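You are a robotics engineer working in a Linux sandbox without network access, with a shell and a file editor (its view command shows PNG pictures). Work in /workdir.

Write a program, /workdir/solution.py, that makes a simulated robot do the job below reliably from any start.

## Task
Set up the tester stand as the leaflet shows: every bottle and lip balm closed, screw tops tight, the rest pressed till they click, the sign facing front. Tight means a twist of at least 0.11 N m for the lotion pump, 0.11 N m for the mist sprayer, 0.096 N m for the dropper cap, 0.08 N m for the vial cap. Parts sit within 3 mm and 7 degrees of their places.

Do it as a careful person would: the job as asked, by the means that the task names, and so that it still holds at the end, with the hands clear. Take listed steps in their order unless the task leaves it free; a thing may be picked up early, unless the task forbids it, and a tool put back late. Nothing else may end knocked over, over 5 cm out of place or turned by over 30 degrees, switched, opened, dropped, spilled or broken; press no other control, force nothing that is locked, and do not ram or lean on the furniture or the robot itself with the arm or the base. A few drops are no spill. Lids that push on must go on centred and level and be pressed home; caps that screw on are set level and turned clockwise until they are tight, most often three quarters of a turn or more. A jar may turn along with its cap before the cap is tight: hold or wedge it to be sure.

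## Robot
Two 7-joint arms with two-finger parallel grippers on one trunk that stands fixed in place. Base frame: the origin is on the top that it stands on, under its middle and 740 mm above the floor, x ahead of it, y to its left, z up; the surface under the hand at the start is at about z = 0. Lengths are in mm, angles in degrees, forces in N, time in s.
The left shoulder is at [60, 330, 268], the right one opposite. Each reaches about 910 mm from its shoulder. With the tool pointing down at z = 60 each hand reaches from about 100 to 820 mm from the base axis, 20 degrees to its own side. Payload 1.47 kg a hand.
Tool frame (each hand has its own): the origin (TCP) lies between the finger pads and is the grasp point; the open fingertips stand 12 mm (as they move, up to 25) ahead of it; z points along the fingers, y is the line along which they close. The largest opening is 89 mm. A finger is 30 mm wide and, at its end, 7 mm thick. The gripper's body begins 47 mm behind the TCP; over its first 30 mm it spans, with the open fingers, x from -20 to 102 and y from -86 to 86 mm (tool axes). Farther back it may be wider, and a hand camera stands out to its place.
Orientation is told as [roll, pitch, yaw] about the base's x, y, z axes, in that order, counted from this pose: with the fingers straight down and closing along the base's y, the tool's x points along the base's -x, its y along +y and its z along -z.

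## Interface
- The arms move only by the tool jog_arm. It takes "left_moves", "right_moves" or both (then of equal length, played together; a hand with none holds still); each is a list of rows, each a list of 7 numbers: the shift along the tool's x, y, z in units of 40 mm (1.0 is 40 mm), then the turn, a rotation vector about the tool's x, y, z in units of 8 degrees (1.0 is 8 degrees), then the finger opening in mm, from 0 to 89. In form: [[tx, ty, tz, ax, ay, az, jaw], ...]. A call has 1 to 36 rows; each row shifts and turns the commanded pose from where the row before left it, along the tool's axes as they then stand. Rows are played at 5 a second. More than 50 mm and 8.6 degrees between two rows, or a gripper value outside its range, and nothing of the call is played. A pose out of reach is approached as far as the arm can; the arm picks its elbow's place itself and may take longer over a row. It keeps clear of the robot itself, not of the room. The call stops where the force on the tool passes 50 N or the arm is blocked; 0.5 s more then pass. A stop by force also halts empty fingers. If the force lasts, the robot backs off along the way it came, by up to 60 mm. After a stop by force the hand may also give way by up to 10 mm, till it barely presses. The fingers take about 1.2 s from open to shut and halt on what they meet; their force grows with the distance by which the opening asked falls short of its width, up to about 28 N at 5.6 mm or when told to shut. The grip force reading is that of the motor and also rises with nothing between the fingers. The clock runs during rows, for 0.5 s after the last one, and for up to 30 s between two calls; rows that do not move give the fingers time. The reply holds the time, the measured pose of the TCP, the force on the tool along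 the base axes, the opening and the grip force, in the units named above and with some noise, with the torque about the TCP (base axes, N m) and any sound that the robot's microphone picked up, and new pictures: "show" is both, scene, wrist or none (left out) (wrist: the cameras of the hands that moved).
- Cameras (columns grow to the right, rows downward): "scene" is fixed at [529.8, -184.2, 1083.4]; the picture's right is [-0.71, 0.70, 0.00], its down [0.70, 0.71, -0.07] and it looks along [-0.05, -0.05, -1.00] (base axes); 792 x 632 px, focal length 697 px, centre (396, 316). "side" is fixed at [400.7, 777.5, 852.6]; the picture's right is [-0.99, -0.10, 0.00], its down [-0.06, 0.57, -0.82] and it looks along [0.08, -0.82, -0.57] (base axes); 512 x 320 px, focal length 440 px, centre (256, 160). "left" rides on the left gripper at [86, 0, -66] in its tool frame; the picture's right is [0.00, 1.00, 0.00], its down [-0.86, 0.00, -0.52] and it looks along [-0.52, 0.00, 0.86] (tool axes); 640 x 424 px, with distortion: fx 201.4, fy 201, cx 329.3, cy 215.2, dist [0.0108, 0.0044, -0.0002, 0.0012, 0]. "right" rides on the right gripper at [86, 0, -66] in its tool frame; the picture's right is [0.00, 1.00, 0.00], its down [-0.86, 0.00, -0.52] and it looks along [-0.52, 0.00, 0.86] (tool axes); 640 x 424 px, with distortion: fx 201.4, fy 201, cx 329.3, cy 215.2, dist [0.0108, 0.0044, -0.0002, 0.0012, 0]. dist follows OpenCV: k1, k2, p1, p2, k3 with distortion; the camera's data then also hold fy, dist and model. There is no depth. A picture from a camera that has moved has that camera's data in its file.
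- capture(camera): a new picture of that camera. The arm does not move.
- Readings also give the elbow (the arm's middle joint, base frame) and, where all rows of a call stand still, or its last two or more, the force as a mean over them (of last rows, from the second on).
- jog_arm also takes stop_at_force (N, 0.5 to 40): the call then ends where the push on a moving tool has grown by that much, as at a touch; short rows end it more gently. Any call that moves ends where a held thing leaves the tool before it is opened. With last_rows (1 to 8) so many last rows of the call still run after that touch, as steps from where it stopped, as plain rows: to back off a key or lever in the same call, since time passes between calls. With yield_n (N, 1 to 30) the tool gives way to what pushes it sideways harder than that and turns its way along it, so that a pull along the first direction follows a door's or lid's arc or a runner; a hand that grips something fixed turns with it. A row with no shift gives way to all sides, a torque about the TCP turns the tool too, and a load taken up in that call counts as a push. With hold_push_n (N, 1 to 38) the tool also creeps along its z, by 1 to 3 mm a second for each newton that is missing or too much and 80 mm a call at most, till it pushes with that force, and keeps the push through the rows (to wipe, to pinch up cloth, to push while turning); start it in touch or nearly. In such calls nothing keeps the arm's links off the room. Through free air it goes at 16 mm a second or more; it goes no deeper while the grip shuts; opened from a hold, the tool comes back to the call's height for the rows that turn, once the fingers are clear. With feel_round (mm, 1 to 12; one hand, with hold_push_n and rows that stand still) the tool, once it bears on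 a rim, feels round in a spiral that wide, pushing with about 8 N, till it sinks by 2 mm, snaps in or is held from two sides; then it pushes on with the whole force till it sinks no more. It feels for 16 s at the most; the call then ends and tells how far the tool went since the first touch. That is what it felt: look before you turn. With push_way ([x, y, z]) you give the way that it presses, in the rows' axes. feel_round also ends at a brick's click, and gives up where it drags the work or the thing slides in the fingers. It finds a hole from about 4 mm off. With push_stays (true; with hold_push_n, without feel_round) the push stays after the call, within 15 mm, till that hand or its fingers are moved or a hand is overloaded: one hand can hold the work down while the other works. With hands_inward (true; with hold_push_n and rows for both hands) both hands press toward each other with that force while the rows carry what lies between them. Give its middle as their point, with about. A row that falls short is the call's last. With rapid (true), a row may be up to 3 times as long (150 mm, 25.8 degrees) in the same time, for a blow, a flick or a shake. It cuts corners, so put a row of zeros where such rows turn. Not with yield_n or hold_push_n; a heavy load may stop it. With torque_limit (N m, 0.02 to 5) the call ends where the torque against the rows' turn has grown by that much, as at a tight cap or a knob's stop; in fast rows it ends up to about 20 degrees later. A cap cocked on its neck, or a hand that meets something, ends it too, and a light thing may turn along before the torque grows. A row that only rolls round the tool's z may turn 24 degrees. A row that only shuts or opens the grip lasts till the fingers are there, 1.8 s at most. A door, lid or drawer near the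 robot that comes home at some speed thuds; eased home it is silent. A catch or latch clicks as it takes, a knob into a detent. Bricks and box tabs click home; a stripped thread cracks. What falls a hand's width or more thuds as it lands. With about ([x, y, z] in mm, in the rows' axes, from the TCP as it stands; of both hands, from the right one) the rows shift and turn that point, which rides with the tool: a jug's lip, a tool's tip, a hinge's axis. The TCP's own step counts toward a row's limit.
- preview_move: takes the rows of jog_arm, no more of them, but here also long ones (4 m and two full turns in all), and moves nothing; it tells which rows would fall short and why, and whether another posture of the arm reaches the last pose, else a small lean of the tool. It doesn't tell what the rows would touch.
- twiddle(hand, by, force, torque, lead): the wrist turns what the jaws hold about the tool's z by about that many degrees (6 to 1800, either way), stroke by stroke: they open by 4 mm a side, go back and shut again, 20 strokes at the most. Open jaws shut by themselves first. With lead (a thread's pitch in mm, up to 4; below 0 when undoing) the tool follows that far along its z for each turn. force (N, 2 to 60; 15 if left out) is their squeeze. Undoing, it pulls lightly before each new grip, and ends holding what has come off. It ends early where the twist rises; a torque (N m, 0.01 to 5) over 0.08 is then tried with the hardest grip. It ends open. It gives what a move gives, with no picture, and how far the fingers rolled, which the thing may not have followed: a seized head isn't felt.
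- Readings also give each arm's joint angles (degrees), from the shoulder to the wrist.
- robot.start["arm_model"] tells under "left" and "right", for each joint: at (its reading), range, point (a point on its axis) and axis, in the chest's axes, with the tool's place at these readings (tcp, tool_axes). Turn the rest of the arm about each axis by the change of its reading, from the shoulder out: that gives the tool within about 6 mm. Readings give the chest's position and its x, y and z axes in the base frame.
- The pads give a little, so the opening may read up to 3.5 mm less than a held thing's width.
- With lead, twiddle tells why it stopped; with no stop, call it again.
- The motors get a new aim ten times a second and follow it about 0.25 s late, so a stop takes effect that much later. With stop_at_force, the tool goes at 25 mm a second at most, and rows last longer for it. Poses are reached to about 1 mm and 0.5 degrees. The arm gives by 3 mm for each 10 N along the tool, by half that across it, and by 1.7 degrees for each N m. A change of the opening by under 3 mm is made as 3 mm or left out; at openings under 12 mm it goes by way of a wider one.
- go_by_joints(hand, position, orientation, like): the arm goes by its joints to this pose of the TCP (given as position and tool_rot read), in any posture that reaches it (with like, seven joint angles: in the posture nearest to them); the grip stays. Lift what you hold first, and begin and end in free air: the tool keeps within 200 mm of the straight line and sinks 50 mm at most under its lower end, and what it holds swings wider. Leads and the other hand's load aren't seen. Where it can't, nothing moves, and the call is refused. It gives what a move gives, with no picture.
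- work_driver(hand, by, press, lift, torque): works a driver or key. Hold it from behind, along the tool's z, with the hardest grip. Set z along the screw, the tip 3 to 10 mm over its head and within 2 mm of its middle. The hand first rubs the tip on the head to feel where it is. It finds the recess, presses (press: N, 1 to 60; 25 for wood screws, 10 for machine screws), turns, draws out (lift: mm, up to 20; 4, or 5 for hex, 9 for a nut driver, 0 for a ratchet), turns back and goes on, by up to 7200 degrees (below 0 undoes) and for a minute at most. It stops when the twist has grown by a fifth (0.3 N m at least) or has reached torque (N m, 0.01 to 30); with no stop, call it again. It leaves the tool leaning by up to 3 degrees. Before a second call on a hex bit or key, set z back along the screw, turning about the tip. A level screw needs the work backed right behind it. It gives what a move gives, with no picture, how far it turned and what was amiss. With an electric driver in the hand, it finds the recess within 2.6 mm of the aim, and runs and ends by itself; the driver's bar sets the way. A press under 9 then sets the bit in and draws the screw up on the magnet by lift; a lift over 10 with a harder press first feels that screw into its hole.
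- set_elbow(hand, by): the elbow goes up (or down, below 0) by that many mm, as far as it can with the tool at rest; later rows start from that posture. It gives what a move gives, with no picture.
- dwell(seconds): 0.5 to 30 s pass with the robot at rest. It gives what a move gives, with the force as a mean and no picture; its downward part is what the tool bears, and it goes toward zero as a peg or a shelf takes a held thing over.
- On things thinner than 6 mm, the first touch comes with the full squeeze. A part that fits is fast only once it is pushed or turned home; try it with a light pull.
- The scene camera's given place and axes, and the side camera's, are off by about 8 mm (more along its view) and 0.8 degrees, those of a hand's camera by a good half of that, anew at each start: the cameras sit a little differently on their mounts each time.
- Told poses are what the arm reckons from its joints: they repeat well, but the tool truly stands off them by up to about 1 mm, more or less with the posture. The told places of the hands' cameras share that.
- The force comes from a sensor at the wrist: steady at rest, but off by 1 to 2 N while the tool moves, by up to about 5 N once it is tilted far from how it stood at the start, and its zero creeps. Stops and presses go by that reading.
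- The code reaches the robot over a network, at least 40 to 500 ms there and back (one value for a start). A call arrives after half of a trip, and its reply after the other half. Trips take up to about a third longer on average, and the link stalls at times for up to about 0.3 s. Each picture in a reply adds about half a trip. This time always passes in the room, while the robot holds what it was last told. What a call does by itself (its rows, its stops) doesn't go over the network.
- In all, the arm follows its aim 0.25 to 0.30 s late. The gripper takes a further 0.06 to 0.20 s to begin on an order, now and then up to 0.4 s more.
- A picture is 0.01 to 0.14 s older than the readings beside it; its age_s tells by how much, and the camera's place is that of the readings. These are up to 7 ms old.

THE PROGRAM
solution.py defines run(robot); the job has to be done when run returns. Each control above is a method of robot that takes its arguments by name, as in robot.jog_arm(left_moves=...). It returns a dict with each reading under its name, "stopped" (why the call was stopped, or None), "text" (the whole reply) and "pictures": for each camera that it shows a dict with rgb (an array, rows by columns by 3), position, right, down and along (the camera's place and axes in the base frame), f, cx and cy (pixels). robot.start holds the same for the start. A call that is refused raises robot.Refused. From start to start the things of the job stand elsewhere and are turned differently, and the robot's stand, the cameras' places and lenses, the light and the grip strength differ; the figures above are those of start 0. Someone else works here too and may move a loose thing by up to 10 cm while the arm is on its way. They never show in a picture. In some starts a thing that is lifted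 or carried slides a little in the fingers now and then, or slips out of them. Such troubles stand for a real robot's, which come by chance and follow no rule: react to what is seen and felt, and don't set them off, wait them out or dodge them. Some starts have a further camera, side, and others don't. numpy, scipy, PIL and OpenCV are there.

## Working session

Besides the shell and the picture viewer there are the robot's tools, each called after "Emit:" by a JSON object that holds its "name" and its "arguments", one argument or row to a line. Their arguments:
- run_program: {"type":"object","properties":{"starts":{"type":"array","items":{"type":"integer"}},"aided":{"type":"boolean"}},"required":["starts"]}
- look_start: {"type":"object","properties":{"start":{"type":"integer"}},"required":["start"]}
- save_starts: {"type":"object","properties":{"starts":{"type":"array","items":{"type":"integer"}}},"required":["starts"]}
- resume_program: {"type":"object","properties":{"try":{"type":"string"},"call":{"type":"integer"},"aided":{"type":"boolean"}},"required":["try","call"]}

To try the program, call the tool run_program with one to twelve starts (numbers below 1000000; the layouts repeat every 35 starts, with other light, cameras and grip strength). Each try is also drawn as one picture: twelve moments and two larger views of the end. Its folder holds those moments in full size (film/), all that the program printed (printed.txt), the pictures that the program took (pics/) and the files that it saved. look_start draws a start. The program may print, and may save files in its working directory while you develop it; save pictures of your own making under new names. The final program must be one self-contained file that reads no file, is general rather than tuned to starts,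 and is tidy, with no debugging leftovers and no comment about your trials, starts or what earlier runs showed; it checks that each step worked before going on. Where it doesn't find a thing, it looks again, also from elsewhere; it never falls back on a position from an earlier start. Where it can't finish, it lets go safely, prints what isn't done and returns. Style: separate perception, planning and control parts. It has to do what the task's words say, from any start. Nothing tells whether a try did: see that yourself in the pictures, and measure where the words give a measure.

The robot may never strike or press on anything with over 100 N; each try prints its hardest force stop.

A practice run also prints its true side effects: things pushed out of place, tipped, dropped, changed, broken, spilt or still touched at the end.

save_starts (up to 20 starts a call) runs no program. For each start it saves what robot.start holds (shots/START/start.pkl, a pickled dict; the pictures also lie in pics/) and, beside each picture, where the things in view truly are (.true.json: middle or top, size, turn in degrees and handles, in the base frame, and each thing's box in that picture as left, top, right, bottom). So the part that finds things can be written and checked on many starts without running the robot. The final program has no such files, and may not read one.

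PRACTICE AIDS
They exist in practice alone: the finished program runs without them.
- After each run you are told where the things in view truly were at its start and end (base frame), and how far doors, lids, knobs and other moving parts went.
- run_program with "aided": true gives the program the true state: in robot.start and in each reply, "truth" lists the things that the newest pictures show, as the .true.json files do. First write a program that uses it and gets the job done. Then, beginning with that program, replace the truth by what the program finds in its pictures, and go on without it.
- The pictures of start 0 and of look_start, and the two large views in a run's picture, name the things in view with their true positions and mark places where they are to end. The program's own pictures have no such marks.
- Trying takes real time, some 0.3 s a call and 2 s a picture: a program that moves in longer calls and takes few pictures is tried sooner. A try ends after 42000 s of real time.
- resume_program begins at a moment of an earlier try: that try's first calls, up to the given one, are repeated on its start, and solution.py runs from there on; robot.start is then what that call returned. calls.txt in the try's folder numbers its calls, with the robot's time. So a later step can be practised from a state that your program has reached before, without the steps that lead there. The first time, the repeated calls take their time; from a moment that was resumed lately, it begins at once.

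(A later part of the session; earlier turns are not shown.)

```bash
cd /workdir/dev/src; cat a_geometry.py b_robot.py c_things.py
```

```text
"""Sets up the tester stand with a two-armed robot.

The file has five parts: models (geometry, robot, things), perception, planning, control and the job itself.
Lengths are in mm, angles in degrees, poses are 4 x 4 matrices in the robot's base frame.
"""
from dataclasses import dataclass, field, replace
from functools import cached_property, lru_cache

import cv2
import numpy as np
from scipy.optimize import least_squares
from scipy.spatial.transform import Rotation

# ======================================================================================================================
# MODELS: geometry
# ======================================================================================================================

UP = np.array([0.0, 0.0, 1.0])


class Trouble(Exception):
    """A step did not work out; the message says what was found."""


def unit(v):
    v = np.asarray(v, float)
    return v / np.maximum(np.linalg.norm(v, axis=-1, keepdims=True), 1e-9)


def turn(axis, degrees):
    """Rotation matrices about the x (0), y (1) or z (2) axis."""
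    angle = np.radians(degrees)
    i, j = (axis + 1) % 3, (axis + 2) % 3
    m = np.zeros(np.shape(angle) + (3, 3))
    m[..., axis, axis] = 1
    m[..., i, i] = m[..., j, j] = np.cos(angle)
    m[..., j, i] = np.sin(angle)
    m[..., i, j] = -m[..., j, i]
    return m


def make_pose(axes, origin):
    axes, origin = np.asarray(axes, float), np.asarray(origin, float)
    pose = np.zeros(np.broadcast_shapes(axes.shape[:-2], origin.shape[:-1]) + (4, 4))
    pose[..., :3, :3], pose[..., :3, 3], pose[..., 3, 3] = axes, origin, 1
    return pose


def shifted(pose, shift):
    return make_pose(pose[..., :3, :3], pose[..., :3, 3] + shift)


def carry(pose, points):
    """Points given in a pose's own frame, in the frame that the pose is given in."""
    points = np.asarray(points, pose.dtype)
    if points.ndim == 1:
        return pose[..., :3, :3] @ points + pose[..., :3, 3]
    return points @ pose[..., :3, :3].swapaxes(-1, -2) + pose[..., None, :3, 3]


def azimuth(v):
    return np.degrees(np.arctan2(v[..., 1], v[..., 0]))


def angle_between(a, b):
    return np.degrees(np.arccos(np.clip(np.sum(unit(a) * unit(b), -1), -1, 1)))


def wrap(degrees):
    return (degrees + 180) % 360 - 180


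def direction(heading, elevation=0.0):
    h, e = np.radians(heading), np.radians(elevation)
    return np.stack(np.broadcast_arrays(np.cos(h) * np.cos(e), np.sin(h) * np.cos(e), np.sin(e)), -1)


def upright(origin, heading=0.0):
    return make_pose(turn(2, heading), origin)


def along(origin, axis):
    """The pose at origin whose z is the given axis and whose y is level."""
    return make_pose(turn(2, azimuth(axis)) @ turn(1, angle_between(axis, UP)), origin)


def tool_axes(heading, tilt):
    """Tool axes with level jaws: the camera's side faces heading and is raised by tilt from the pose straight down."""
    return turn(2, heading) @ np.diag([1.0, -1.0, -1.0]) @ turn(1, tilt)


def between(start, end, count):
    """Count evenly spaced poses on the straight way after start, the last one being end."""
    share = np.arange(1, count + 1)[:, None] / count
    swing = Rotation.from_matrix(start[:3, :3].T @ end[:3, :3]).as_rotvec()
    axes = start[:3, :3] @ Rotation.from_rotvec(share * swing).as_matrix()
    return make_pose(axes, start[:3, 3] + share * (end[:3, 3] - start[:3, 3]))


def apart(a, b):
    """Distance and angle between two poses."""
    swing = Rotation.from_matrix(a[:3, :3].T @ b[:3, :3]).magnitude()
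    return np.linalg.norm(a[:3, 3] - b[:3, 3]), np.degrees(swing)


def steps(low, high, spacing):
    return np.linspace(low, high, int(np.ceil(abs(high - low) / spacing)) + 1)


def block(near, far, spacing):
    """Points on the surface of a block between two level rectangles, each (x0, x1, y0, y1, z)."""
    near, far = np.array(near, float), np.array(far, float)
    size = [max(r[1] - r[0] for r in (near, far)), max(r[3] - r[2] for r in (near, far)), np.abs(far - near).max()]
    a, b, c = np.meshgrid(*[steps(0, 1, spacing / max(s, 1e-6)) for s in size], indexing="ij")
    skin = (a % 1 == 0) | (b % 1 == 0) | (c % 1 == 0)
    a, b, r = a[skin], b[skin], near + c[skin, None] * (far - near)
    return np.c_[r[:, 0] + a * (r[:, 1] - r[:, 0]), r[:, 2] + b * (r[:, 3] - r[:, 2]), r[:, 4]]


def box(x0, x1, y0, y1, z0, z1, spacing):
    return block((x0, x1, y0, y1, z0), (x0, x1, y0, y1, z1), spacing)


def sheet(x0, x1, y0, y1, z, spacing):
    x, y = np.meshgrid(steps(x0, x1, spacing), steps(y0, y1, spacing))
    return np.c_[x.ravel(), y.ravel(), np.full(x.size, z)]


def ring(radius, z, count):
    return direction(np.arange(count) * 360 / count) * radius + UP * z


def lathe(profile, spacing):
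    """Points on the closed surface that a profile of (z, radius) sweeps about z."""
    corners = np.array([(profile[0][0], 0), *profile, (profile[-1][0], 0)], float)
    rings = [ring(r, z, int(2 * np.pi * r / spacing) + 1)
             for a, b in zip(corners, corners[1:])
             for z, r in np.linspace(a, b, int(np.linalg.norm(b - a) / spacing) + 1, endpoint=False)]
    return np.vstack(rings)


def beyond(values, low, high):
    """How far values lie outside a range."""
    return np.maximum(np.maximum(low - values, values - high), 0)


def outside(points, rectangle):
    """How far points lie outside a level rectangle (x0, x1, y0, y1); below zero inside it."""
    x, y, (x0, x1, y0, y1) = points[..., 0], points[..., 1], rectangle
    return np.maximum(np.maximum(x0 - x, x - x1), np.maximum(y0 - y, y - y1))


def nearest(a, b):
    """The least distance between two sets of points, for batches of such sets."""
    squares = np.sum(a ** 2, -1)[..., None] + np.sum(b ** 2, -1)[..., None, :] - 2 * a @ b.swapaxes(-1, -2)
    return np.sqrt(np.maximum(squares.min((-1, -2)), 0))


def gap_to_segment(points, a, b):
    share = np.clip(np.sum((points - a) * (b - a), -1) / np.sum((b - a) ** 2, -1), 0, 1)
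    return np.linalg.norm(points - a - share[..., None] * (b - a), axis=-1)
from a_geometry import *
# ======================================================================================================================
# MODELS: the robot
# ======================================================================================================================

PAD_HALF_WIDTH, PAD_LENGTH, PAD_CORNER = 16.0, 42.0, 3.0
WIDEST = 89.0
SHOULDER = np.array([60.0, 330.0, 268.0])
TRUNK = ((95.0, 200.0), (50.0, 2000.0))           # radius and top of its foot and of its pole
CAMERA_PLACE = np.array([86.0, 0.0, -66.0])
CAMERA_TILT = 31.0                               # tool tilt at which the hand's camera looks straight down


def fingertip(opening):
    """How far the fingertips stand ahead of the TCP."""
    return np.sqrt(55.0 ** 2 - (opening / 2 - 9) ** 2) - 30


@lru_cache(maxsize=None)
def hand_points(opening):
    """Points on the fingers, and on the rest of the hand, in the tool frame."""
    tip, inner = fingertip(opening), opening / 2
    root, knuckle_y, knuckle_z = tip - PAD_LENGTH, 53 + 0.42 * opening, tip - 68 - 0.15 * opening
    edge, flat = PAD_HALF_WIDTH, PAD_HALF_WIDTH - PAD_CORNER
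    finger = np.vstack([box(-edge, edge, inner, inner + 7, root, tip - PAD_CORNER, 7),
                        sheet(-flat, flat, inner, inner + 7, tip, 4),
                        box(-8, 8, inner + 7, inner + 13, root, tip - 8, 7)])
    link = np.vstack([block((-14, 14, inner + 1, inner + 14, root), (-14, 14, 30, knuckle_y - 9, knuckle_z + 9), 10),
                      block((-8, 8, 45, knuckle_y, knuckle_z), (-8, 8, 45, 53, knuckle_z - 25), 10)])
    body = np.vstack([block((-21, 21, -50, 50, -47), (-38, 38, -53, 53, -135), 14),
                      box(-58, -30, -18, 18, -128, -79, 12),
                      block((93, 97, -21, 21, -61), (75, 117, -21, 21, -92), 10),
                      box(75, 80, -21, 21, -80, -72, 10),
                      block((80, 90, -10, 10, -90), (36, 46, -10, 10, -120), 14),
                      lathe([(-200, 46), (-135, 46)], 20)])
    return np.vstack([finger, finger * [1, -1, 1]]), np.vstack([link, link * [1, -1, 1], body])


class Arm:
    """Kinematics of one arm. Joint angles may come in batches."""

    LOW = np.array([-175.0, -116, -175, -3, -175, -95, -175])
    HIGH = np.array([175.0, 118, 175, 181, 175, 178, 175])
    UPPER, FORE, HAND = np.array([[52.5, 0, 293], [-77.5, 0, 342.5], [-76, 0, 247]])
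    FLIP = np.diag([-1.0, -1.0, 1.0])
    ELBOW_BALL, WRIST_BALL, HAND_BALL = 6, 16, 20                  # where these begin in the string of balls

    def __init__(self, side):
        self.side = side
        self.sign = 1 if side == "right" else -1
        self.shoulder = SHOULDER * [1, -self.sign, 1]
        self.refused = []                        # postures that the robot would not go to

    def chain(self, joints):
        """Axes of the seven links, then the places of elbow, wrist and TCP."""
        links = []
        for i in range(7):
            step = turn(1, joints[..., i]) if i % 2 else turn(2, self.sign * joints[..., i])
            links.append(links[-1] @ step if links else step)
        elbow = self.shoulder + links[2] @ self.UPPER
        wrist = elbow + links[3] @ self.FORE
        return links, elbow, wrist, wrist + links[5] @ self.HAND

    def tool(self, joints):
        links, _, _, tcp = self.chain(joints)
        return make_pose(links[6] @ self.FLIP, tcp)

    def balls(self, joints):
        """Centres of a string of balls, each about 46 mm in radius, that fill the arm from shoulder to fingers."""
        links, elbow, wrist, tcp = self.chain(joints)
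        return np.concatenate([carry(make_pose(axes, origin), centres) for axes, origin, centres in (
            (links[1], self.shoulder, [(0, 0, 0), (0, 80, 0), (0, 80, 70), (0, 75, 135), (0, 0, 150), (0, 0, 225)]),
            (links[3], elbow, [(0, 25, 0), (0, -30, 0), (0, -85, 0), (-40, -80, 48), (-77, -70, 95), (-77, 0, 95),
                               (-77, 0, 155), (-77, 0, 210)]),
            (links[4], wrist, [(0, -45, -95), (0, -45, -45), (0, -40, 0), (0, 25, 0)]),
            (links[6] @ self.FLIP, tcp, [(0, 0, -250), (0, 0, -190), (0, 0, -130), (75, 0, -80), (0, 0, -70),
                                         (0, 0, -20)]))], -2)

    def slack(self, joints):
        """Degrees left to the nearest joint limit."""
        return np.minimum(joints - self.LOW, self.HIGH - joints).min(-1)

    def postures(self, pose):
        """Joint angles that reach a pose, sampled over the arm's free motion."""
        last = np.repeat(np.arange(-172.0, 173.0, 4.0), 2)
        link6 = pose[:3, :3] @ self.FLIP @ turn(2, -self.sign * last)
        reach = pose[:3, 3] - link6 @ self.HAND - self.shoulder
        upper, fore = np.linalg.norm(self.UPPER), np.linalg.norm(self.FORE)
        with np.errstate(invalid="ignore"):
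            bend = np.degrees(np.arccos((np.sum(reach ** 2, 1) - upper ** 2 - fore ** 2) / (2 * upper * fore)))
            fourth = bend + angle_between(self.UPPER, self.FORE)
            in4 = turn(1, -fourth) @ self.UPPER + self.FORE
            in6 = np.einsum("nij,ni->nj", link6, reach)
            spread = np.degrees(np.arccos(in4[:, 2] / np.hypot(in6[:, 0], in6[:, 2])))
        sixth = np.degrees(np.arctan2(-in6[:, 0], in6[:, 2])) + spread * np.resize([1, -1], len(last))
        fifth = azimuth(in4) - azimuth(np.einsum("nij,nj->ni", turn(1, sixth), in6))
        link3 = link6 @ turn(1, -sixth) @ turn(2, -fifth) @ turn(1, -fourth)
        first, second = azimuth(link3[:, :, 2]), angle_between(link3[:, :, 2], UP)
        third = azimuth(link3[:, 2] * [-1, 1, 1])
        joints = np.vstack([np.c_[self.sign * (first + flip), second * side, self.sign * (third + flip), fourth,
                                  self.sign * fifth, sixth, last] for flip, side in ((0, 1), (180, -1))])
        joints = wrap(joints[np.isfinite(joints).all(1)])
        return joints[self.slack(joints) > 0]

    def follow(self, joints, poses):
        """Joint angles along a run of poses, moving the joints as little as possible, as jogging does.

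        Returns them for a batch of starting postures (postures x poses x 7), and which of these kept to the way.
        """
        track, kept = [], np.ones(len(joints), bool)
        for pose in poses:
            for _ in range(3):
                links, elbow, wrist, tcp = self.chain(joints)
                axes = np.stack([m[..., 1] if i % 2 else self.sign * m[..., 2] for i, m in enumerate(links)], 1)
                pivots = np.stack(np.broadcast_arrays(*[self.shoulder] * 3, elbow, wrist, wrist, tcp), 1)
                jacobian = np.concatenate([np.cross(axes, tcp[:, None] - pivots) / 300, axes], 2).swapaxes(1, 2)
                swing = np.cross(links[6] @ self.FLIP, pose[:3, :3], axis=-2).sum(-1) / 2
                error = np.c_[(pose[:3, 3] - tcp) / 300, swing]
                pull = np.linalg.solve(jacobian @ jacobian.swapaxes(1, 2) + 1e-5 * np.eye(6), error[..., None])
                step = np.degrees(jacobian.swapaxes(1, 2) @ pull)[..., 0]
                joints = joints + step
                kept &= np.abs(step).max(1) < 20
            kept &= np.linalg.norm(error, axis=1) < 0.003
            track.append(joints)
        return np.stack(track, 1), kept
from b_robot import *
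# ======================================================================================================================
# MODELS: the things. The stand's frame has its origin on the bench under the stand's middle, x along the rows of holes
# from the lotion's end, and y towards the back.
# ======================================================================================================================

MAT, MAT_TOP = (-360.0, 360.0, -180.0, 140.0), 8.0
STAND_HALF_LENGTH, STAND_HALF_DEPTH, STAND_STEP, LOW_TOP, HIGH_TOP = 130.0, 75.2, -15.2, 30.0, 50.0
BACK_ROW, FRONT_ROW, SLOT_ROW = 16.4, -43.6, 60.5
SLOT_HALF_LENGTH, SLOT_HALF_WIDTH = 86.0, 3.7
POSTS = [(186, 89.7, 8.2, 5.3, 95), (252, 89.7, 8.2, 5.3, 82), (318.2, 89.7, 8.2, 5.3, 66), (295.2, 21.6, 8.2, 5.3, 20),
         (-185, -55.3, 11.8, 9.1, 16), (-245, -55.3, 11.8, 9.1, 16), (-185, 11.8, 14, 11.2, 16),
         (-245, 11.8, 11.8, 9.1, 16), (-305, 11.8, 11.8, 9.1, 16)]                      # x, y, radius, bore, top
MAT_PRINT = (258.0, 328.0, -175.0, -154.0)
BENCH = (-505.0, 560.0, -228.0, 330.0)           # the part of the bench on which parts are looked for
WALL = 530.0                                     # y of the pin board behind the bench
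LEAFLET_WIDTH, LEAFLET_HEIGHT, LEAFLET_SLOPE = 420.0, 297.0, 60.0


@dataclass(frozen=True, eq=False)
class Kind:
    """A part. Its own frame has the origin at its foot and z along its axis."""

    name: str
    profile: tuple                               # (z, radius) from foot to top
    paints: tuple                                # (z up to which it holds, paint) from foot to top
    band: tuple                                  # the z range that the fingers close on
    reach: float                                 # the lowest z that the fingers may reach while it is set in place
    home: tuple                                  # where its foot belongs, in the stand's frame
    on: str = ""                                 # the part that it closes
    mouth: tuple = ()                            # (z, radius) of its opening
    length: float = 0.0                          # only for the flat sign: its extent along x

    @cached_property
    def height(self):
        return self.profile[-1][0]

    @cached_property
    def middle(self):
        return float(np.mean(self.band))

    @cached_property
    def width(self):
        return 2 * float(np.interp(self.middle, *np.transpose(self.profile)))

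    @cached_property
    def clear(self):
        return self.paints[0][1] == "clear"

    @cached_property
    def rims(self):
        """(z, radius) of the circles at which the profile has a sharp corner."""
        corners = np.array([(0, 0), *self.profile, (self.height, 0)], float)
        sharp = angle_between(*[np.diff(corners, axis=0)[part] for part in (slice(None, -1), slice(1, None))]) > 50
        return [corner for corner in corners[1:-1][sharp] if corner[1] > 4] + [self.mouth] * bool(self.mouth)

    @lru_cache(maxsize=None)
    def skin(self, spacing):
        if self.length:
            return box(-self.length / 2, self.length / 2, -self.width / 2, self.width / 2, 0, self.height, spacing)
        return lathe(self.profile, spacing)


def bottle(name, paint, radius, shoulder, neck_start, neck, height, bore, across):
    bulge = (0.3 * shoulder + 0.7 * neck_start, 0.75 * radius + 0.25 * neck)
    profile = ((0, radius), (shoulder, radius), bulge, (neck_start, neck), (height, neck))
    return Kind(name, profile, ((height, paint),), (shoulder - 22, shoulder), 22, (across, BACK_ROW, 34),
                mouth=(height, bore))


COLOURS = ("pink", "yellow", "green", "purple")
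KINDS = {kind.name: kind for kind in [
    bottle("lotion bottle", "white", 20, 68, 77, 10.5, 90, 8, -92),
    bottle("mist bottle", "teal", 17, 60, 68, 9, 80, 6.5, -24),
    bottle("serum bottle", "amber", 14, 46, 52, 8.2, 64, 5.5, 40),
    bottle("scent vial", "blue", 10.3, 50, 52, 7.5, 64, 5.2, 98),
    Kind("lotion pump", ((0, 2), (54, 2), (60, 4.5), (69.5, 4.5), (69.5, 13.5), (84, 13.5), (84, 10.3), (92, 10.3),
                         (92, 3), (94.5, 3), (94.5, 7.5), (107, 7.5)), ((69.4, "white"), (94, "gold"), (107, "white")),
         (70, 84), 69, (-92, BACK_ROW, 42), "lotion bottle"),
    Kind("mist sprayer", ((0, 2), (43, 2), (49, 4), (58.5, 4), (58.5, 12), (73, 12), (73, 8.7), (82, 8.7), (82, 3),
                          (84.5, 3), (84.5, 6.3), (97, 6.3)), ((58.4, "white"), (97, "black")),
         (59, 73), 55, (-24, BACK_ROW, 43.7), "mist bottle"),
    Kind("dropper cap", ((0, 1.2), (6, 3), (45, 3), (45, 11.5), (59.5, 11.5), (59.5, 5.8), (65, 5.8), (71, 7), (79, 7),
                         (84, 3)), ((44.9, "clear"), (84, "white")), (45, 59.5), 44, (40, BACK_ROW, 41), "serum bottle"),
    Kind("roller insert", ((0, 5.2), (8.5, 5.2), (8.5, 7.5), (15.5, 7.5), (18, 5), (18, 3.5), (21, 1.5)),
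         ((18, "white"), (21, "silver")), (8.5, 15.5), 5, (98, BACK_ROW, 89.5), "scent vial"),
    Kind("wide cover", ((0, 12.4), (27, 12.4)), ((27, "clear"),), (2, 27), 2, (-92, BACK_ROW, 126), "lotion pump",
         (0, 10.5)),
    Kind("slim cover", ((0, 10.9), (27, 10.9)), ((27, "clear"),), (2, 27), 2, (-24, BACK_ROW, 116), "mist sprayer",
         (0, 9)),
    Kind("vial cap", ((0, 10.4), (29, 10.4)), ((29, "silver"),), (2, 29), 2, (98, BACK_ROW, 87), "scent vial", (0, 8)),
    *[Kind(f"{colour} tube", ((0, 8.4), (47, 8.4), (47, 6.9), (59, 6.9), (60, 6)),
           ((6.5, "white"), (59.1, colour), (60, "white")), (25, 47), 20, (-90 + 60 * i, FRONT_ROW, 16))
      for i, colour in enumerate(COLOURS)],
    *[Kind(f"{colour} cap", ((0, 8.7), (16, 8.7)), ((16, colour),), (2, 16), 2, (-90 + 60 * i, FRONT_ROW, 63),
           f"{colour} tube", (0, 7)) for i, colour in enumerate(COLOURS)],
    Kind("sign", ((0, 2), (110, 2)), ((110, "pink"),), (85, 110), 60, (0, SLOT_ROW, 34), length=170),
]}
HOLES = {"lotion bottle": 21.0, "mist bottle": 18.0, "serum bottle": 15.0, "scent vial": 11.3,
         **{f"{colour} tube": 9.3 for colour in COLOURS}}                                # radius, by what stands in it


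@dataclass
class World:
    """What is known: the poses of the stand, the leaflet (the middle of its lower edge) and the parts."""

    stand: np.ndarray
    leaflet: np.ndarray = None
    parts: dict = field(default_factory=dict)

    def home(self, name):
        return self.stand @ upright(KINDS[name].home)

    def ground(self, points):
        """Height of the mat or the bench under points."""
        return self.stand[2, 3] + MAT_TOP * (outside(carry(np.linalg.inv(self.stand), points), MAT) < 0)
```

```bash
cd /workdir/dev/src; cat d_vision.py d2_parts.py
```

```text
from c_things import *
# ======================================================================================================================
# PERCEPTION: pictures, what hides what, and edges
# ======================================================================================================================

LENS_SPREAD = np.array([4, 4, 6, 0.7, 0.7, 0.7, 0.7, 2, 2, 0.5])     # shift, turn, focal length %, centre, distortion %
FAINTEST_EDGE = 0.2


@dataclass
class Screens:
    """Things that block the view: boxes as (pose, low corner, high corner) and rods as (end, end, radius)."""

    boxes: list = field(default_factory=list)
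    rods: list = field(default_factory=list)

    def __add__(self, other):
        return Screens(self.boxes + other.boxes, self.rods + other.rods)

    def hide(self, eye, points):
        """Which of the points cannot be seen from the eye."""
        sight = (points - eye).astype(np.float32)
        hidden = np.zeros(len(points), bool)
        for pose, low, high in self.boxes:
            start, pace = (eye - pose[:3, 3]) @ pose[:3, :3], 1 / (pose[:3, :3].T.astype(np.float32) @ sight.T + 1e-9)
            a, b = (np.float32(corner - start)[:, None] * pace for corner in (low, high))
            hidden |= np.maximum(np.minimum(a, b).max(0), 0) < np.minimum(np.maximum(a, b).min(0), 1)
        square = np.sum(sight ** 2, 1)
        for a, b, radius in self.rods:
            axis, length = unit(b - a).astype(np.float32), np.linalg.norm(b - a)
            start = (eye - a).astype(np.float32)
            rise, level = sight @ axis + 1e-9, start @ axis
            across = start - level * axis
            flat = square - rise ** 2 + 1e-6
            closest = -(sight @ across) / flat
            half = np.sqrt(np.maximum(closest ** 2 - (across @ across - radius ** 2) / flat, 0))
            ends = -level / rise, (length - level) / rise
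            hidden |= (np.maximum(np.maximum(closest - half, np.minimum(*ends)), 0)
                       < np.minimum(np.minimum(closest + half, np.maximum(*ends)), 1))
        return hidden


def hand_screens(tool, opening):
    tip, inner = fingertip(opening), opening / 2
    boxes = [(tool, (-26, -56, -140), (26, 56, -43))]
    for side in (tool, tool @ upright(np.zeros(3), 180.0)):
        boxes += [(side, (-17.5, inner - 0.7, tip - 60), (17.5, inner + 8.5, tip + 1.5)),
                  (side, (-10, inner, tip - 45), (10, inner + 15, tip - 6)),
                  (side, (-16, inner, -90), (16, inner + 24, tip - 38)),
                  (side, (-16, inner, -90), (16, 57 + 0.42 * opening, tip - 50))]
    return Screens(boxes)


def arm_screens(arm, joints, with_hand):
    balls = np.vstack([arm.shoulder * [1, 1, 0], arm.balls(joints)[:None if with_hand else arm.WRIST_BALL]])
    return Screens(rods=[(a - 40 * unit(b - a), b + 40 * unit(b - a), 62) for a, b in zip(balls, balls[1:])])


def bench_screens(world, margin=-0.5):
    """The stand and what stands fixed around it; by default a little smaller, so that its own edges count as seen."""
    x, y = STAND_HALF_LENGTH + margin, STAND_HALF_DEPTH + margin
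    boxes = [(world.stand, (-x, -y, 0), (x, y, LOW_TOP + margin)),
             (world.stand, (-x, STAND_STEP - margin, 0), (x, y, HIGH_TOP + margin))]
    if world.leaflet is not None:
        board = world.leaflet @ make_pose(turn(0, LEAFLET_SLOPE), np.zeros(3))
        boxes.append((board, (-LEAFLET_WIDTH / 2 - 8, -8, -12), (LEAFLET_WIDTH / 2 + 8, LEAFLET_HEIGHT + 8, 10)))
    rods = [(*carry(world.stand, [(x, y, 0), (x, y, top + margin)]), radius + margin) for x, y, radius, _, top in POSTS]
    return Screens(boxes, rods + [(np.zeros(3), UP * 800, 75)])


class View:
    """A picture with its camera. The lens holds corrections to the camera's data and is shared by its pictures."""

    def __init__(self, picture, lens=None, screens=None):
        self.rgb = np.ascontiguousarray(picture["rgb"], np.uint8)
        self.lens = np.zeros(len(LENS_SPREAD)) if lens is None else lens
        self.screens = screens or Screens()
        left, _, right = np.linalg.svd(np.transpose([picture["right"], picture["down"], picture["along"]]))
        self.told = make_pose(left @ right, picture["position"])
        self.focal = np.array([picture["f"], picture.get("fy", picture["f"])])
        self.centre = np.array([picture["cx"], picture["cy"]])
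        self.distortion = np.array(picture.get("dist", np.zeros(5)), float)

    @property
    def eye(self):
        return carry(self.told, self.lens[:3])

    def project(self, points):
        """Pixel places of points; far outside the picture for what lies behind or beside the camera."""
        axes = self.told[:3, :3] @ cv2.Rodrigues(np.radians(self.lens[3:6]))[0]
        local = (points - self.eye.astype(points.dtype)) @ axes.astype(points.dtype)
        depth = np.maximum(local[..., 2], 1e-3)
        x, y = (local[..., 0] / depth).clip(-2.5, 2.5), (local[..., 1] / depth).clip(-2.5, 2.5)
        k1, k2, p1, p2, k3 = self.distortion.tolist()
        r = x * x + y * y
        gain = 1 + r * (k1 + float(self.lens[9]) / 100 + r * (k2 + r * k3))
        (fx, fy), (cx, cy) = (self.focal * (1 + self.lens[6] / 100)).tolist(), (self.centre + self.lens[7:9]).tolist()
        return np.stack([(x * gain + 2 * p1 * x * y + p2 * (r + 2 * x * x)) * fx + cx,
                         (y * gain + p1 * (r + 2 * y * y) + 2 * p2 * x * y) * fy + cy], -1)

    def rays(self, pixels):
        """Directions in which the camera sees these pixels."""
        axes = self.told[:3, :3] @ cv2.Rodrigues(np.radians(self.lens[3:6]))[0]
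        flat = bent = (pixels - self.centre - self.lens[7:9]) / (self.focal * (1 + self.lens[6] / 100))
        for _ in range(3):
            r = np.sum(flat ** 2, -1, keepdims=True)
            flat = bent / (1 + r * (self.distortion[0] + r * self.distortion[1]))
        return unit(flat @ axes[:, :2].T + axes[:, 2])

    def frames(self, pixels):
        rows, columns = self.rgb.shape[:2]
        return (pixels > 3).all(-1) & (pixels[..., 0] < columns - 4) & (pixels[..., 1] < rows - 4)

    def sees(self, points, screens=None):
        seen = self.frames(self.project(points))
        seen[seen] = ~(self.screens + (screens or Screens())).hide(self.eye, points[seen])
        return seen

    def tones(self):
        """Logarithms of the colours, in which light and shade only add a constant."""
        return np.log(self.rgb.astype(np.float32) + 12)


def sample(image, pixels, smooth=cv2.INTER_LINEAR):
    flat = pixels.reshape(-1, 2).astype(np.float32)
    padded = np.resize(flat, (len(flat) // 1024 + 1, 1024, 2)) if len(flat) else np.zeros((1, 1024, 2), np.float32)
    values = cv2.remap(image, padded, None, smooth, borderMode=cv2.BORDER_REPLICATE)
    return values.reshape(-1, *image.shape[2:])[:len(flat)].reshape(pixels.shape[:-1] + image.shape[2:])


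def warmth(view):
    """How much each pixel looks like bare wood, from -1 (grey or cold) to 1."""
    tones = cv2.blur(view.tones(), (3, 3))
    return np.clip((tones[..., 0] - tones[..., 2] - 0.36) / 0.12, -1, 1)


def find_edges(view, points, tangents, reach):
    """Looks across an outline, up to reach pixels each way, for the picture's edges.

    Returns for each point the pixel found, the normal of the outline there and the strength of the edge.
    """
    pixels = view.project(points)
    normals = unit(view.project(points + 0.2 * tangents) - pixels)[:, ::-1] * [-1, 1]
    offsets = np.arange(-reach - 1.0, reach + 1.01, 0.5)
    lines = pixels[:, None] + normals[:, None] * offsets[:, None]
    sideways = normals[:, None, ::-1] * [-0.8, 0.8]
    image = view.rgb.astype(np.float32)
    colours = sum(sample(image, lines + k * sideways, cv2.INTER_CUBIC) for k in (-1, 0, 1)) / 3
    colours = np.sqrt(np.maximum(colours, 0) + 20)
    slope, offsets = np.linalg.norm(colours[:, 2:] - colours[:, :-2], axis=2), offsets[1:-1]
    peaks = (slope[:, 1:-1] >= slope[:, :-2]) & (slope[:, 1:-1] > slope[:, 2:])
    score = peaks * np.sqrt(slope[:, 1:-1]) * np.exp(-0.5 * (offsets[1:-1] / reach) ** 2)
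    rows, best = np.arange(len(points)), score.argmax(1) + 1
    before, peak, after = (slope[rows, best + k] for k in (-1, 0, 1))
    shift = offsets[best] + 0.25 * (before - after) / np.minimum(before - 2 * peak + after, -1e-6)
    return pixels + normals * shift[:, None], normals, peak * (score.max(1) > 0)


def circle_outline(centre, radius, count):
    spokes = ring(1.0, 0.0, count)
    return centre + radius * spokes, np.cross(UP, spokes)


def line_outline(a, b, spacing):
    a, b = np.array(a, float), np.array(b, float)
    count = max(int(np.linalg.norm(b - a) / spacing), 2)
    share = (np.arange(count)[:, None] + 0.7) / (count + 0.4)
    return a + share * (b - a), np.tile(unit(b - a), (count, 1))


def rectangle_outline(x0, x1, y0, y1, z, spacing):
    corners = [(x0, y0, z), (x1, y0, z), (x1, y1, z), (x0, y1, z)]
    return joined([line_outline(corners[i - 1], corners[i], spacing) for i in range(4)])


def joined(outlines):
    return tuple(np.concatenate(part) for part in zip(*outlines))


def settle(residuals, start, scale, priors, rounds=3):
    """Robust least squares by Gauss-Newton steps. Returns the values found and their information matrix.

    residuals(x) are distances in pixels; those well beyond scale count little. priors(x) are plain residuals.
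    """
    x = np.array(start, float)
    for _ in range(rounds):
        errors = residuals(x)
        weights = 1 / (1 + (errors / scale) ** 2) / scale

        def stacked(at):
            return np.r_[residuals(at) * weights, priors(at)]

        here = np.r_[errors * weights, priors(x)]
        jacobian = np.transpose([(stacked(x + step) - here) / 1e-3 for step in np.eye(len(x)) * 1e-3])
        information = jacobian.T @ jacobian
        x -= np.linalg.solve(information + 1e-9 * np.eye(len(x)), jacobian.T @ here)
    return x, information


# ======================================================================================================================
# PERCEPTION: the stand, the cameras' own errors and the leaflet
# ======================================================================================================================


def spot_stand(views):
    """The stand's rough pose, from the pattern of wooden stand, grey mat and wooden bench."""
    cell = 6.0
    ground = sheet(-402, 1302, -1200, 600, MAT_TOP, cell)
    total, count = np.zeros(len(ground), np.float32), np.full(len(ground), 0.3, np.float32)
    for view in views:
        seen = view.sees(ground) & (np.linalg.norm(ground - view.eye, axis=1) < 3 * view.eye[2])
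        total[seen] += sample(warmth(view), view.project(ground[seen]))
        count += seen
    ground = ground.reshape(-1, len(np.unique(ground[:, 0])), 3)
    wood = np.pad((total / count).reshape(ground.shape[:2]), 75)
    grid = sheet(-450, 450, -450, 450, 0, cell).reshape(151, 151, 3)

    def match(heading):
        local = grid @ turn(2, heading)
        beyond_mat = outside(local, MAT)
        on_stand = (np.abs(local[..., :2]) < (STAND_HALF_LENGTH, STAND_HALF_DEPTH)).all(-1)
        pattern = np.select([on_stand, beyond_mat < 0, beyond_mat < 45], [2.0, -1.0, 1.5], 0.0).astype(np.float32)
        _, score, _, (column, row) = cv2.minMaxLoc(cv2.matchTemplate(wood, pattern, cv2.TM_CCORR))
        return score / np.abs(pattern).sum(), heading, ground[row, column] * [1, 1, 0]

    rough = max(map(match, np.arange(0.0, 360, 5)), key=lambda found: found[0])[1]
    score, heading, origin = max(map(match, rough + np.arange(-4, 4.1, 0.5)), key=lambda found: found[0])
    return upright(origin, heading) if score > 0.25 else None


@lru_cache(maxsize=None)
def stand_outline():
    """Points and tangents on the sharp edges of stand and mat, in the stand's frame."""
    x, y = STAND_HALF_LENGTH, STAND_HALF_DEPTH
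    edges = [rectangle_outline(*MAT, MAT_TOP, 14), rectangle_outline(-x, x, STAND_STEP, y, HIGH_TOP, 7),
             rectangle_outline(-x, x, -y, STAND_STEP, LOW_TOP, 7),
             rectangle_outline(-SLOT_HALF_LENGTH, SLOT_HALF_LENGTH, SLOT_ROW - SLOT_HALF_WIDTH,
                               SLOT_ROW + SLOT_HALF_WIDTH, HIGH_TOP, 7)]
    for name, radius in HOLES.items():
        across, row, _ = KINDS[name].home
        edges.append(circle_outline((across, row, HIGH_TOP if row > STAND_STEP else LOW_TOP), radius, 20))
        if row < STAND_STEP:
            edges.append(rectangle_outline(across - 14.1, across + 14.1, -71.6, -61.4, LOW_TOP, 4))
    edges += [circle_outline((across, row, top), bore, 12) for across, row, _, bore, top in POSTS[2:]]
    return joined(edges)


def moved(pose, change):
    """A pose after a shift (x, y, z) and a turn about the vertical."""
    return make_pose(turn(2, change[3]) @ pose[:3, :3], pose[:3, 3] + change[:3])


def fit_stand(views, stand, screens, lenses=(), reaches=(2.5, 1.5), spread=(3, 3, 0.3, 0.5)):
    """Fits the stand's pose, and the given lenses in place, to the edges in the pictures.

    Returns the pose and the share of the edges in view that lie where it puts them.
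    """
    points, tangents = stand_outline()
    spreads = np.concatenate([spread, *[LENS_SPREAD for _ in lenses]])
    x = np.concatenate([np.zeros(4), *lenses])

    def adopt(values):
        for i, lens in enumerate(lenses):
            lens[:] = values[4:].reshape(len(lenses), -1)[i]
        return moved(stand, values[:4])

    def residuals(values):
        pose = adopt(values)
        return np.concatenate([np.sum((view.project(carry(pose, own)) - pixels) * normals, 1)
                               for view, own, pixels, normals in matches])

    for reach in reaches:
        pose, matches, looked = adopt(x), [], 0
        placed, hidden = carry(pose, points), screens + bench_screens(World(pose))
        for view in views:
            seen = view.sees(placed, hidden) & (np.linalg.norm(placed - view.eye, axis=1) < 480)
            pixels, normals, strength = find_edges(view, placed[seen], tangents[seen] @ pose[:3, :3].T, reach)
            clear = strength > 0.3
            matches.append((view, points[seen][clear], pixels[clear], normals[clear]))
            looked += seen.sum()
        x, _ = settle(residuals, x, 0.3 * reach, lambda values: 3 * values / spreads)
    share = np.sum(np.abs(residuals(x)) < 0.7) / max(looked, 40)
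    return adopt(x), share


def find_leaflet(views, stand):
    """The leaflet's pose, from where its pale sheet hides the wooden bench; None if it is not seen."""
    half, board = LEAFLET_WIDTH / 2, turn(0, LEAFLET_SLOPE).T
    sides = [line_outline((x, 0, 5), (x, 150, 5), 12)[0] for x in (-half, half)]
    rim = np.vstack([line_outline((-half, 0, 5), (half, 0, 5), 12)[0], *sides])
    inward = np.vstack([np.tile(way, (count, 1)) for way, count in
                        (((0, 1, 0), len(rim) - 2 * len(sides[0])), ((1, 0, 0), len(sides[0])), ((-1, 0, 0), len(sides[0])))])
    maps = [warmth(view) for view in views]

    def scores(poses, step):
        total = np.zeros(len(poses))
        for sign in (1, -1):
            points = carry(poses.astype(np.float32), (rim + sign * step * inward) @ board)
            for view, wood in zip(views, maps):
                seen = view.sees(points.reshape(-1, 3)).reshape(points.shape[:2])
                total -= sign * (sample(wood, view.project(points)) * seen).sum(1)
        return total

    best = np.array([0.0, 230.0, 0.0])
    for span, spacing, step in (((200, 100, 21), (16, 8, 3), 9), ((16, 8, 3), (2, 2, 0.75), 3)):
        tries = best + np.stack(np.meshgrid(*[steps(-a, a, b) for a, b in zip(span, spacing)]), -1).reshape(-1, 3)
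        score = scores(stand @ upright(tries * [1, 1, 0], tries[:, 2]), step)
        best = tries[score.argmax()]
    return stand @ upright(best * [1, 1, 0], best[2]) if score.max() > 25 else None
from d_vision import *
# ======================================================================================================================
# PERCEPTION: the exact pose of a part, from its edges
# ======================================================================================================================


def part_screens(kind, pose, shrink=0.0):
    if kind.length:
        return Screens([(pose, (-kind.length / 2 + shrink, -kind.width / 2 + shrink, shrink),
                         (kind.length / 2 - shrink, kind.width / 2 - shrink, kind.height - shrink))])
    return Screens(rods=[(*carry(pose, [UP * (z0 + shrink), UP * (z1 - shrink)]), min(r0, r1) - shrink)
                         for (z0, r0), (z1, r1) in zip(kind.profile, kind.profile[1:]) if z1 - z0 > 1.5])


def part_outline(kind, pose, eye, spacing):
    """Points and tangents, in the part's frame, on the edges that it shows to a camera at eye."""
    eye = carry(np.linalg.inv(pose), eye)
    if kind.length:
        half, face = kind.length / 2, np.sign(eye[1]) * kind.width / 2
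        corners = [(-half, face, 0), (-half, face, kind.height), (half, face, kind.height), (half, face, 0)]
        edges = [line_outline(a, b, 3 * spacing) for a, b in zip(corners, corners[1:])]
        return joined(edges + [line_outline(*np.multiply(corners[1:3], [1, -1, 1]), 3 * spacing)])
    edges = [circle_outline(UP * z, radius, int(2 * np.pi * radius / spacing) + 4) for z, radius in kind.rims]
    for (z0, r0), (z1, r1) in zip(kind.profile, kind.profile[1:]):
        cosine = (r0 + (r1 - r0) * (eye[2] - z0) / (z1 - z0)) / np.hypot(*eye[:2]) if z1 - z0 > 2 else 1
        if abs(cosine) < 0.98:
            spokes = direction(azimuth(eye) + np.degrees(np.arccos(cosine)) * np.array([-1, 1]))
            edges += [line_outline(spoke * r0 + UP * z0, spoke * r1 + UP * z1, spacing) for spoke in spokes]
    points, tangents = joined(edges)
    shown = ~part_screens(kind, np.eye(4), 0.3).hide(eye, points)
    return points[shown], tangents[shown]


def nudged(kind, pose, change):
    """A part's pose after a shift and a turn (a rotation vector in degrees) about its middle, along its own axes."""
    middle = UP * kind.middle
    axes = cv2.Rodrigues(np.radians(change[3:]))[0]
    return pose @ make_pose(axes, middle + change[:3] - axes @ middle)


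@dataclass
class Fit:
    pose: np.ndarray
    share: float                                 # of the edges in view that lie where the pose puts them
    count: int                                   # of edge points in view
    doubt: float                                 # standard error of the part's middle, mm


def fit_part(views, kind, pose, screens, spread, reaches=(3.0, 2.0, 1.3)):
    """Fits a part's pose to the edges in the pictures. Spread tells how far it may be off, along its own axes."""
    x, information = np.zeros(6), np.diag(1 / np.square(spread))

    def residuals(change):
        moved_to = nudged(kind, pose, change)
        return np.concatenate([np.zeros(0)] + [np.sum((view.project(carry(moved_to, own)) - pixels) * normals, 1)
                                               for view, own, pixels, normals in matches])

    for reach in reaches:
        now, matches, looked = nudged(kind, pose, x), [], 0
        for view in views:
            pixel = np.linalg.norm(view.eye - carry(now, UP * kind.middle)) / view.focal[0]
            points, tangents = part_outline(kind, now, view.eye, 2 * pixel)
            seen = view.sees(carry(now, points), screens)
            pixels, normals, strength = find_edges(view, carry(now, points[seen]), tangents[seen] @ now[:3, :3].T, reach)
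            clear = strength > FAINTEST_EDGE
            matches.append((view, points[seen][clear], pixels[clear], normals[clear]))
            looked += seen.sum()
        x, information = settle(residuals, x, 0.4 * reach, lambda change: 2 * change / spread, rounds=2)
    doubt = 2 * np.sqrt(np.linalg.eigvalsh(np.linalg.inv(information)[:3, :3])[-1])
    return Fit(nudged(kind, pose, x), np.sum(np.abs(residuals(x)) < 0.7) / max(looked, 1), looked, doubt)
```

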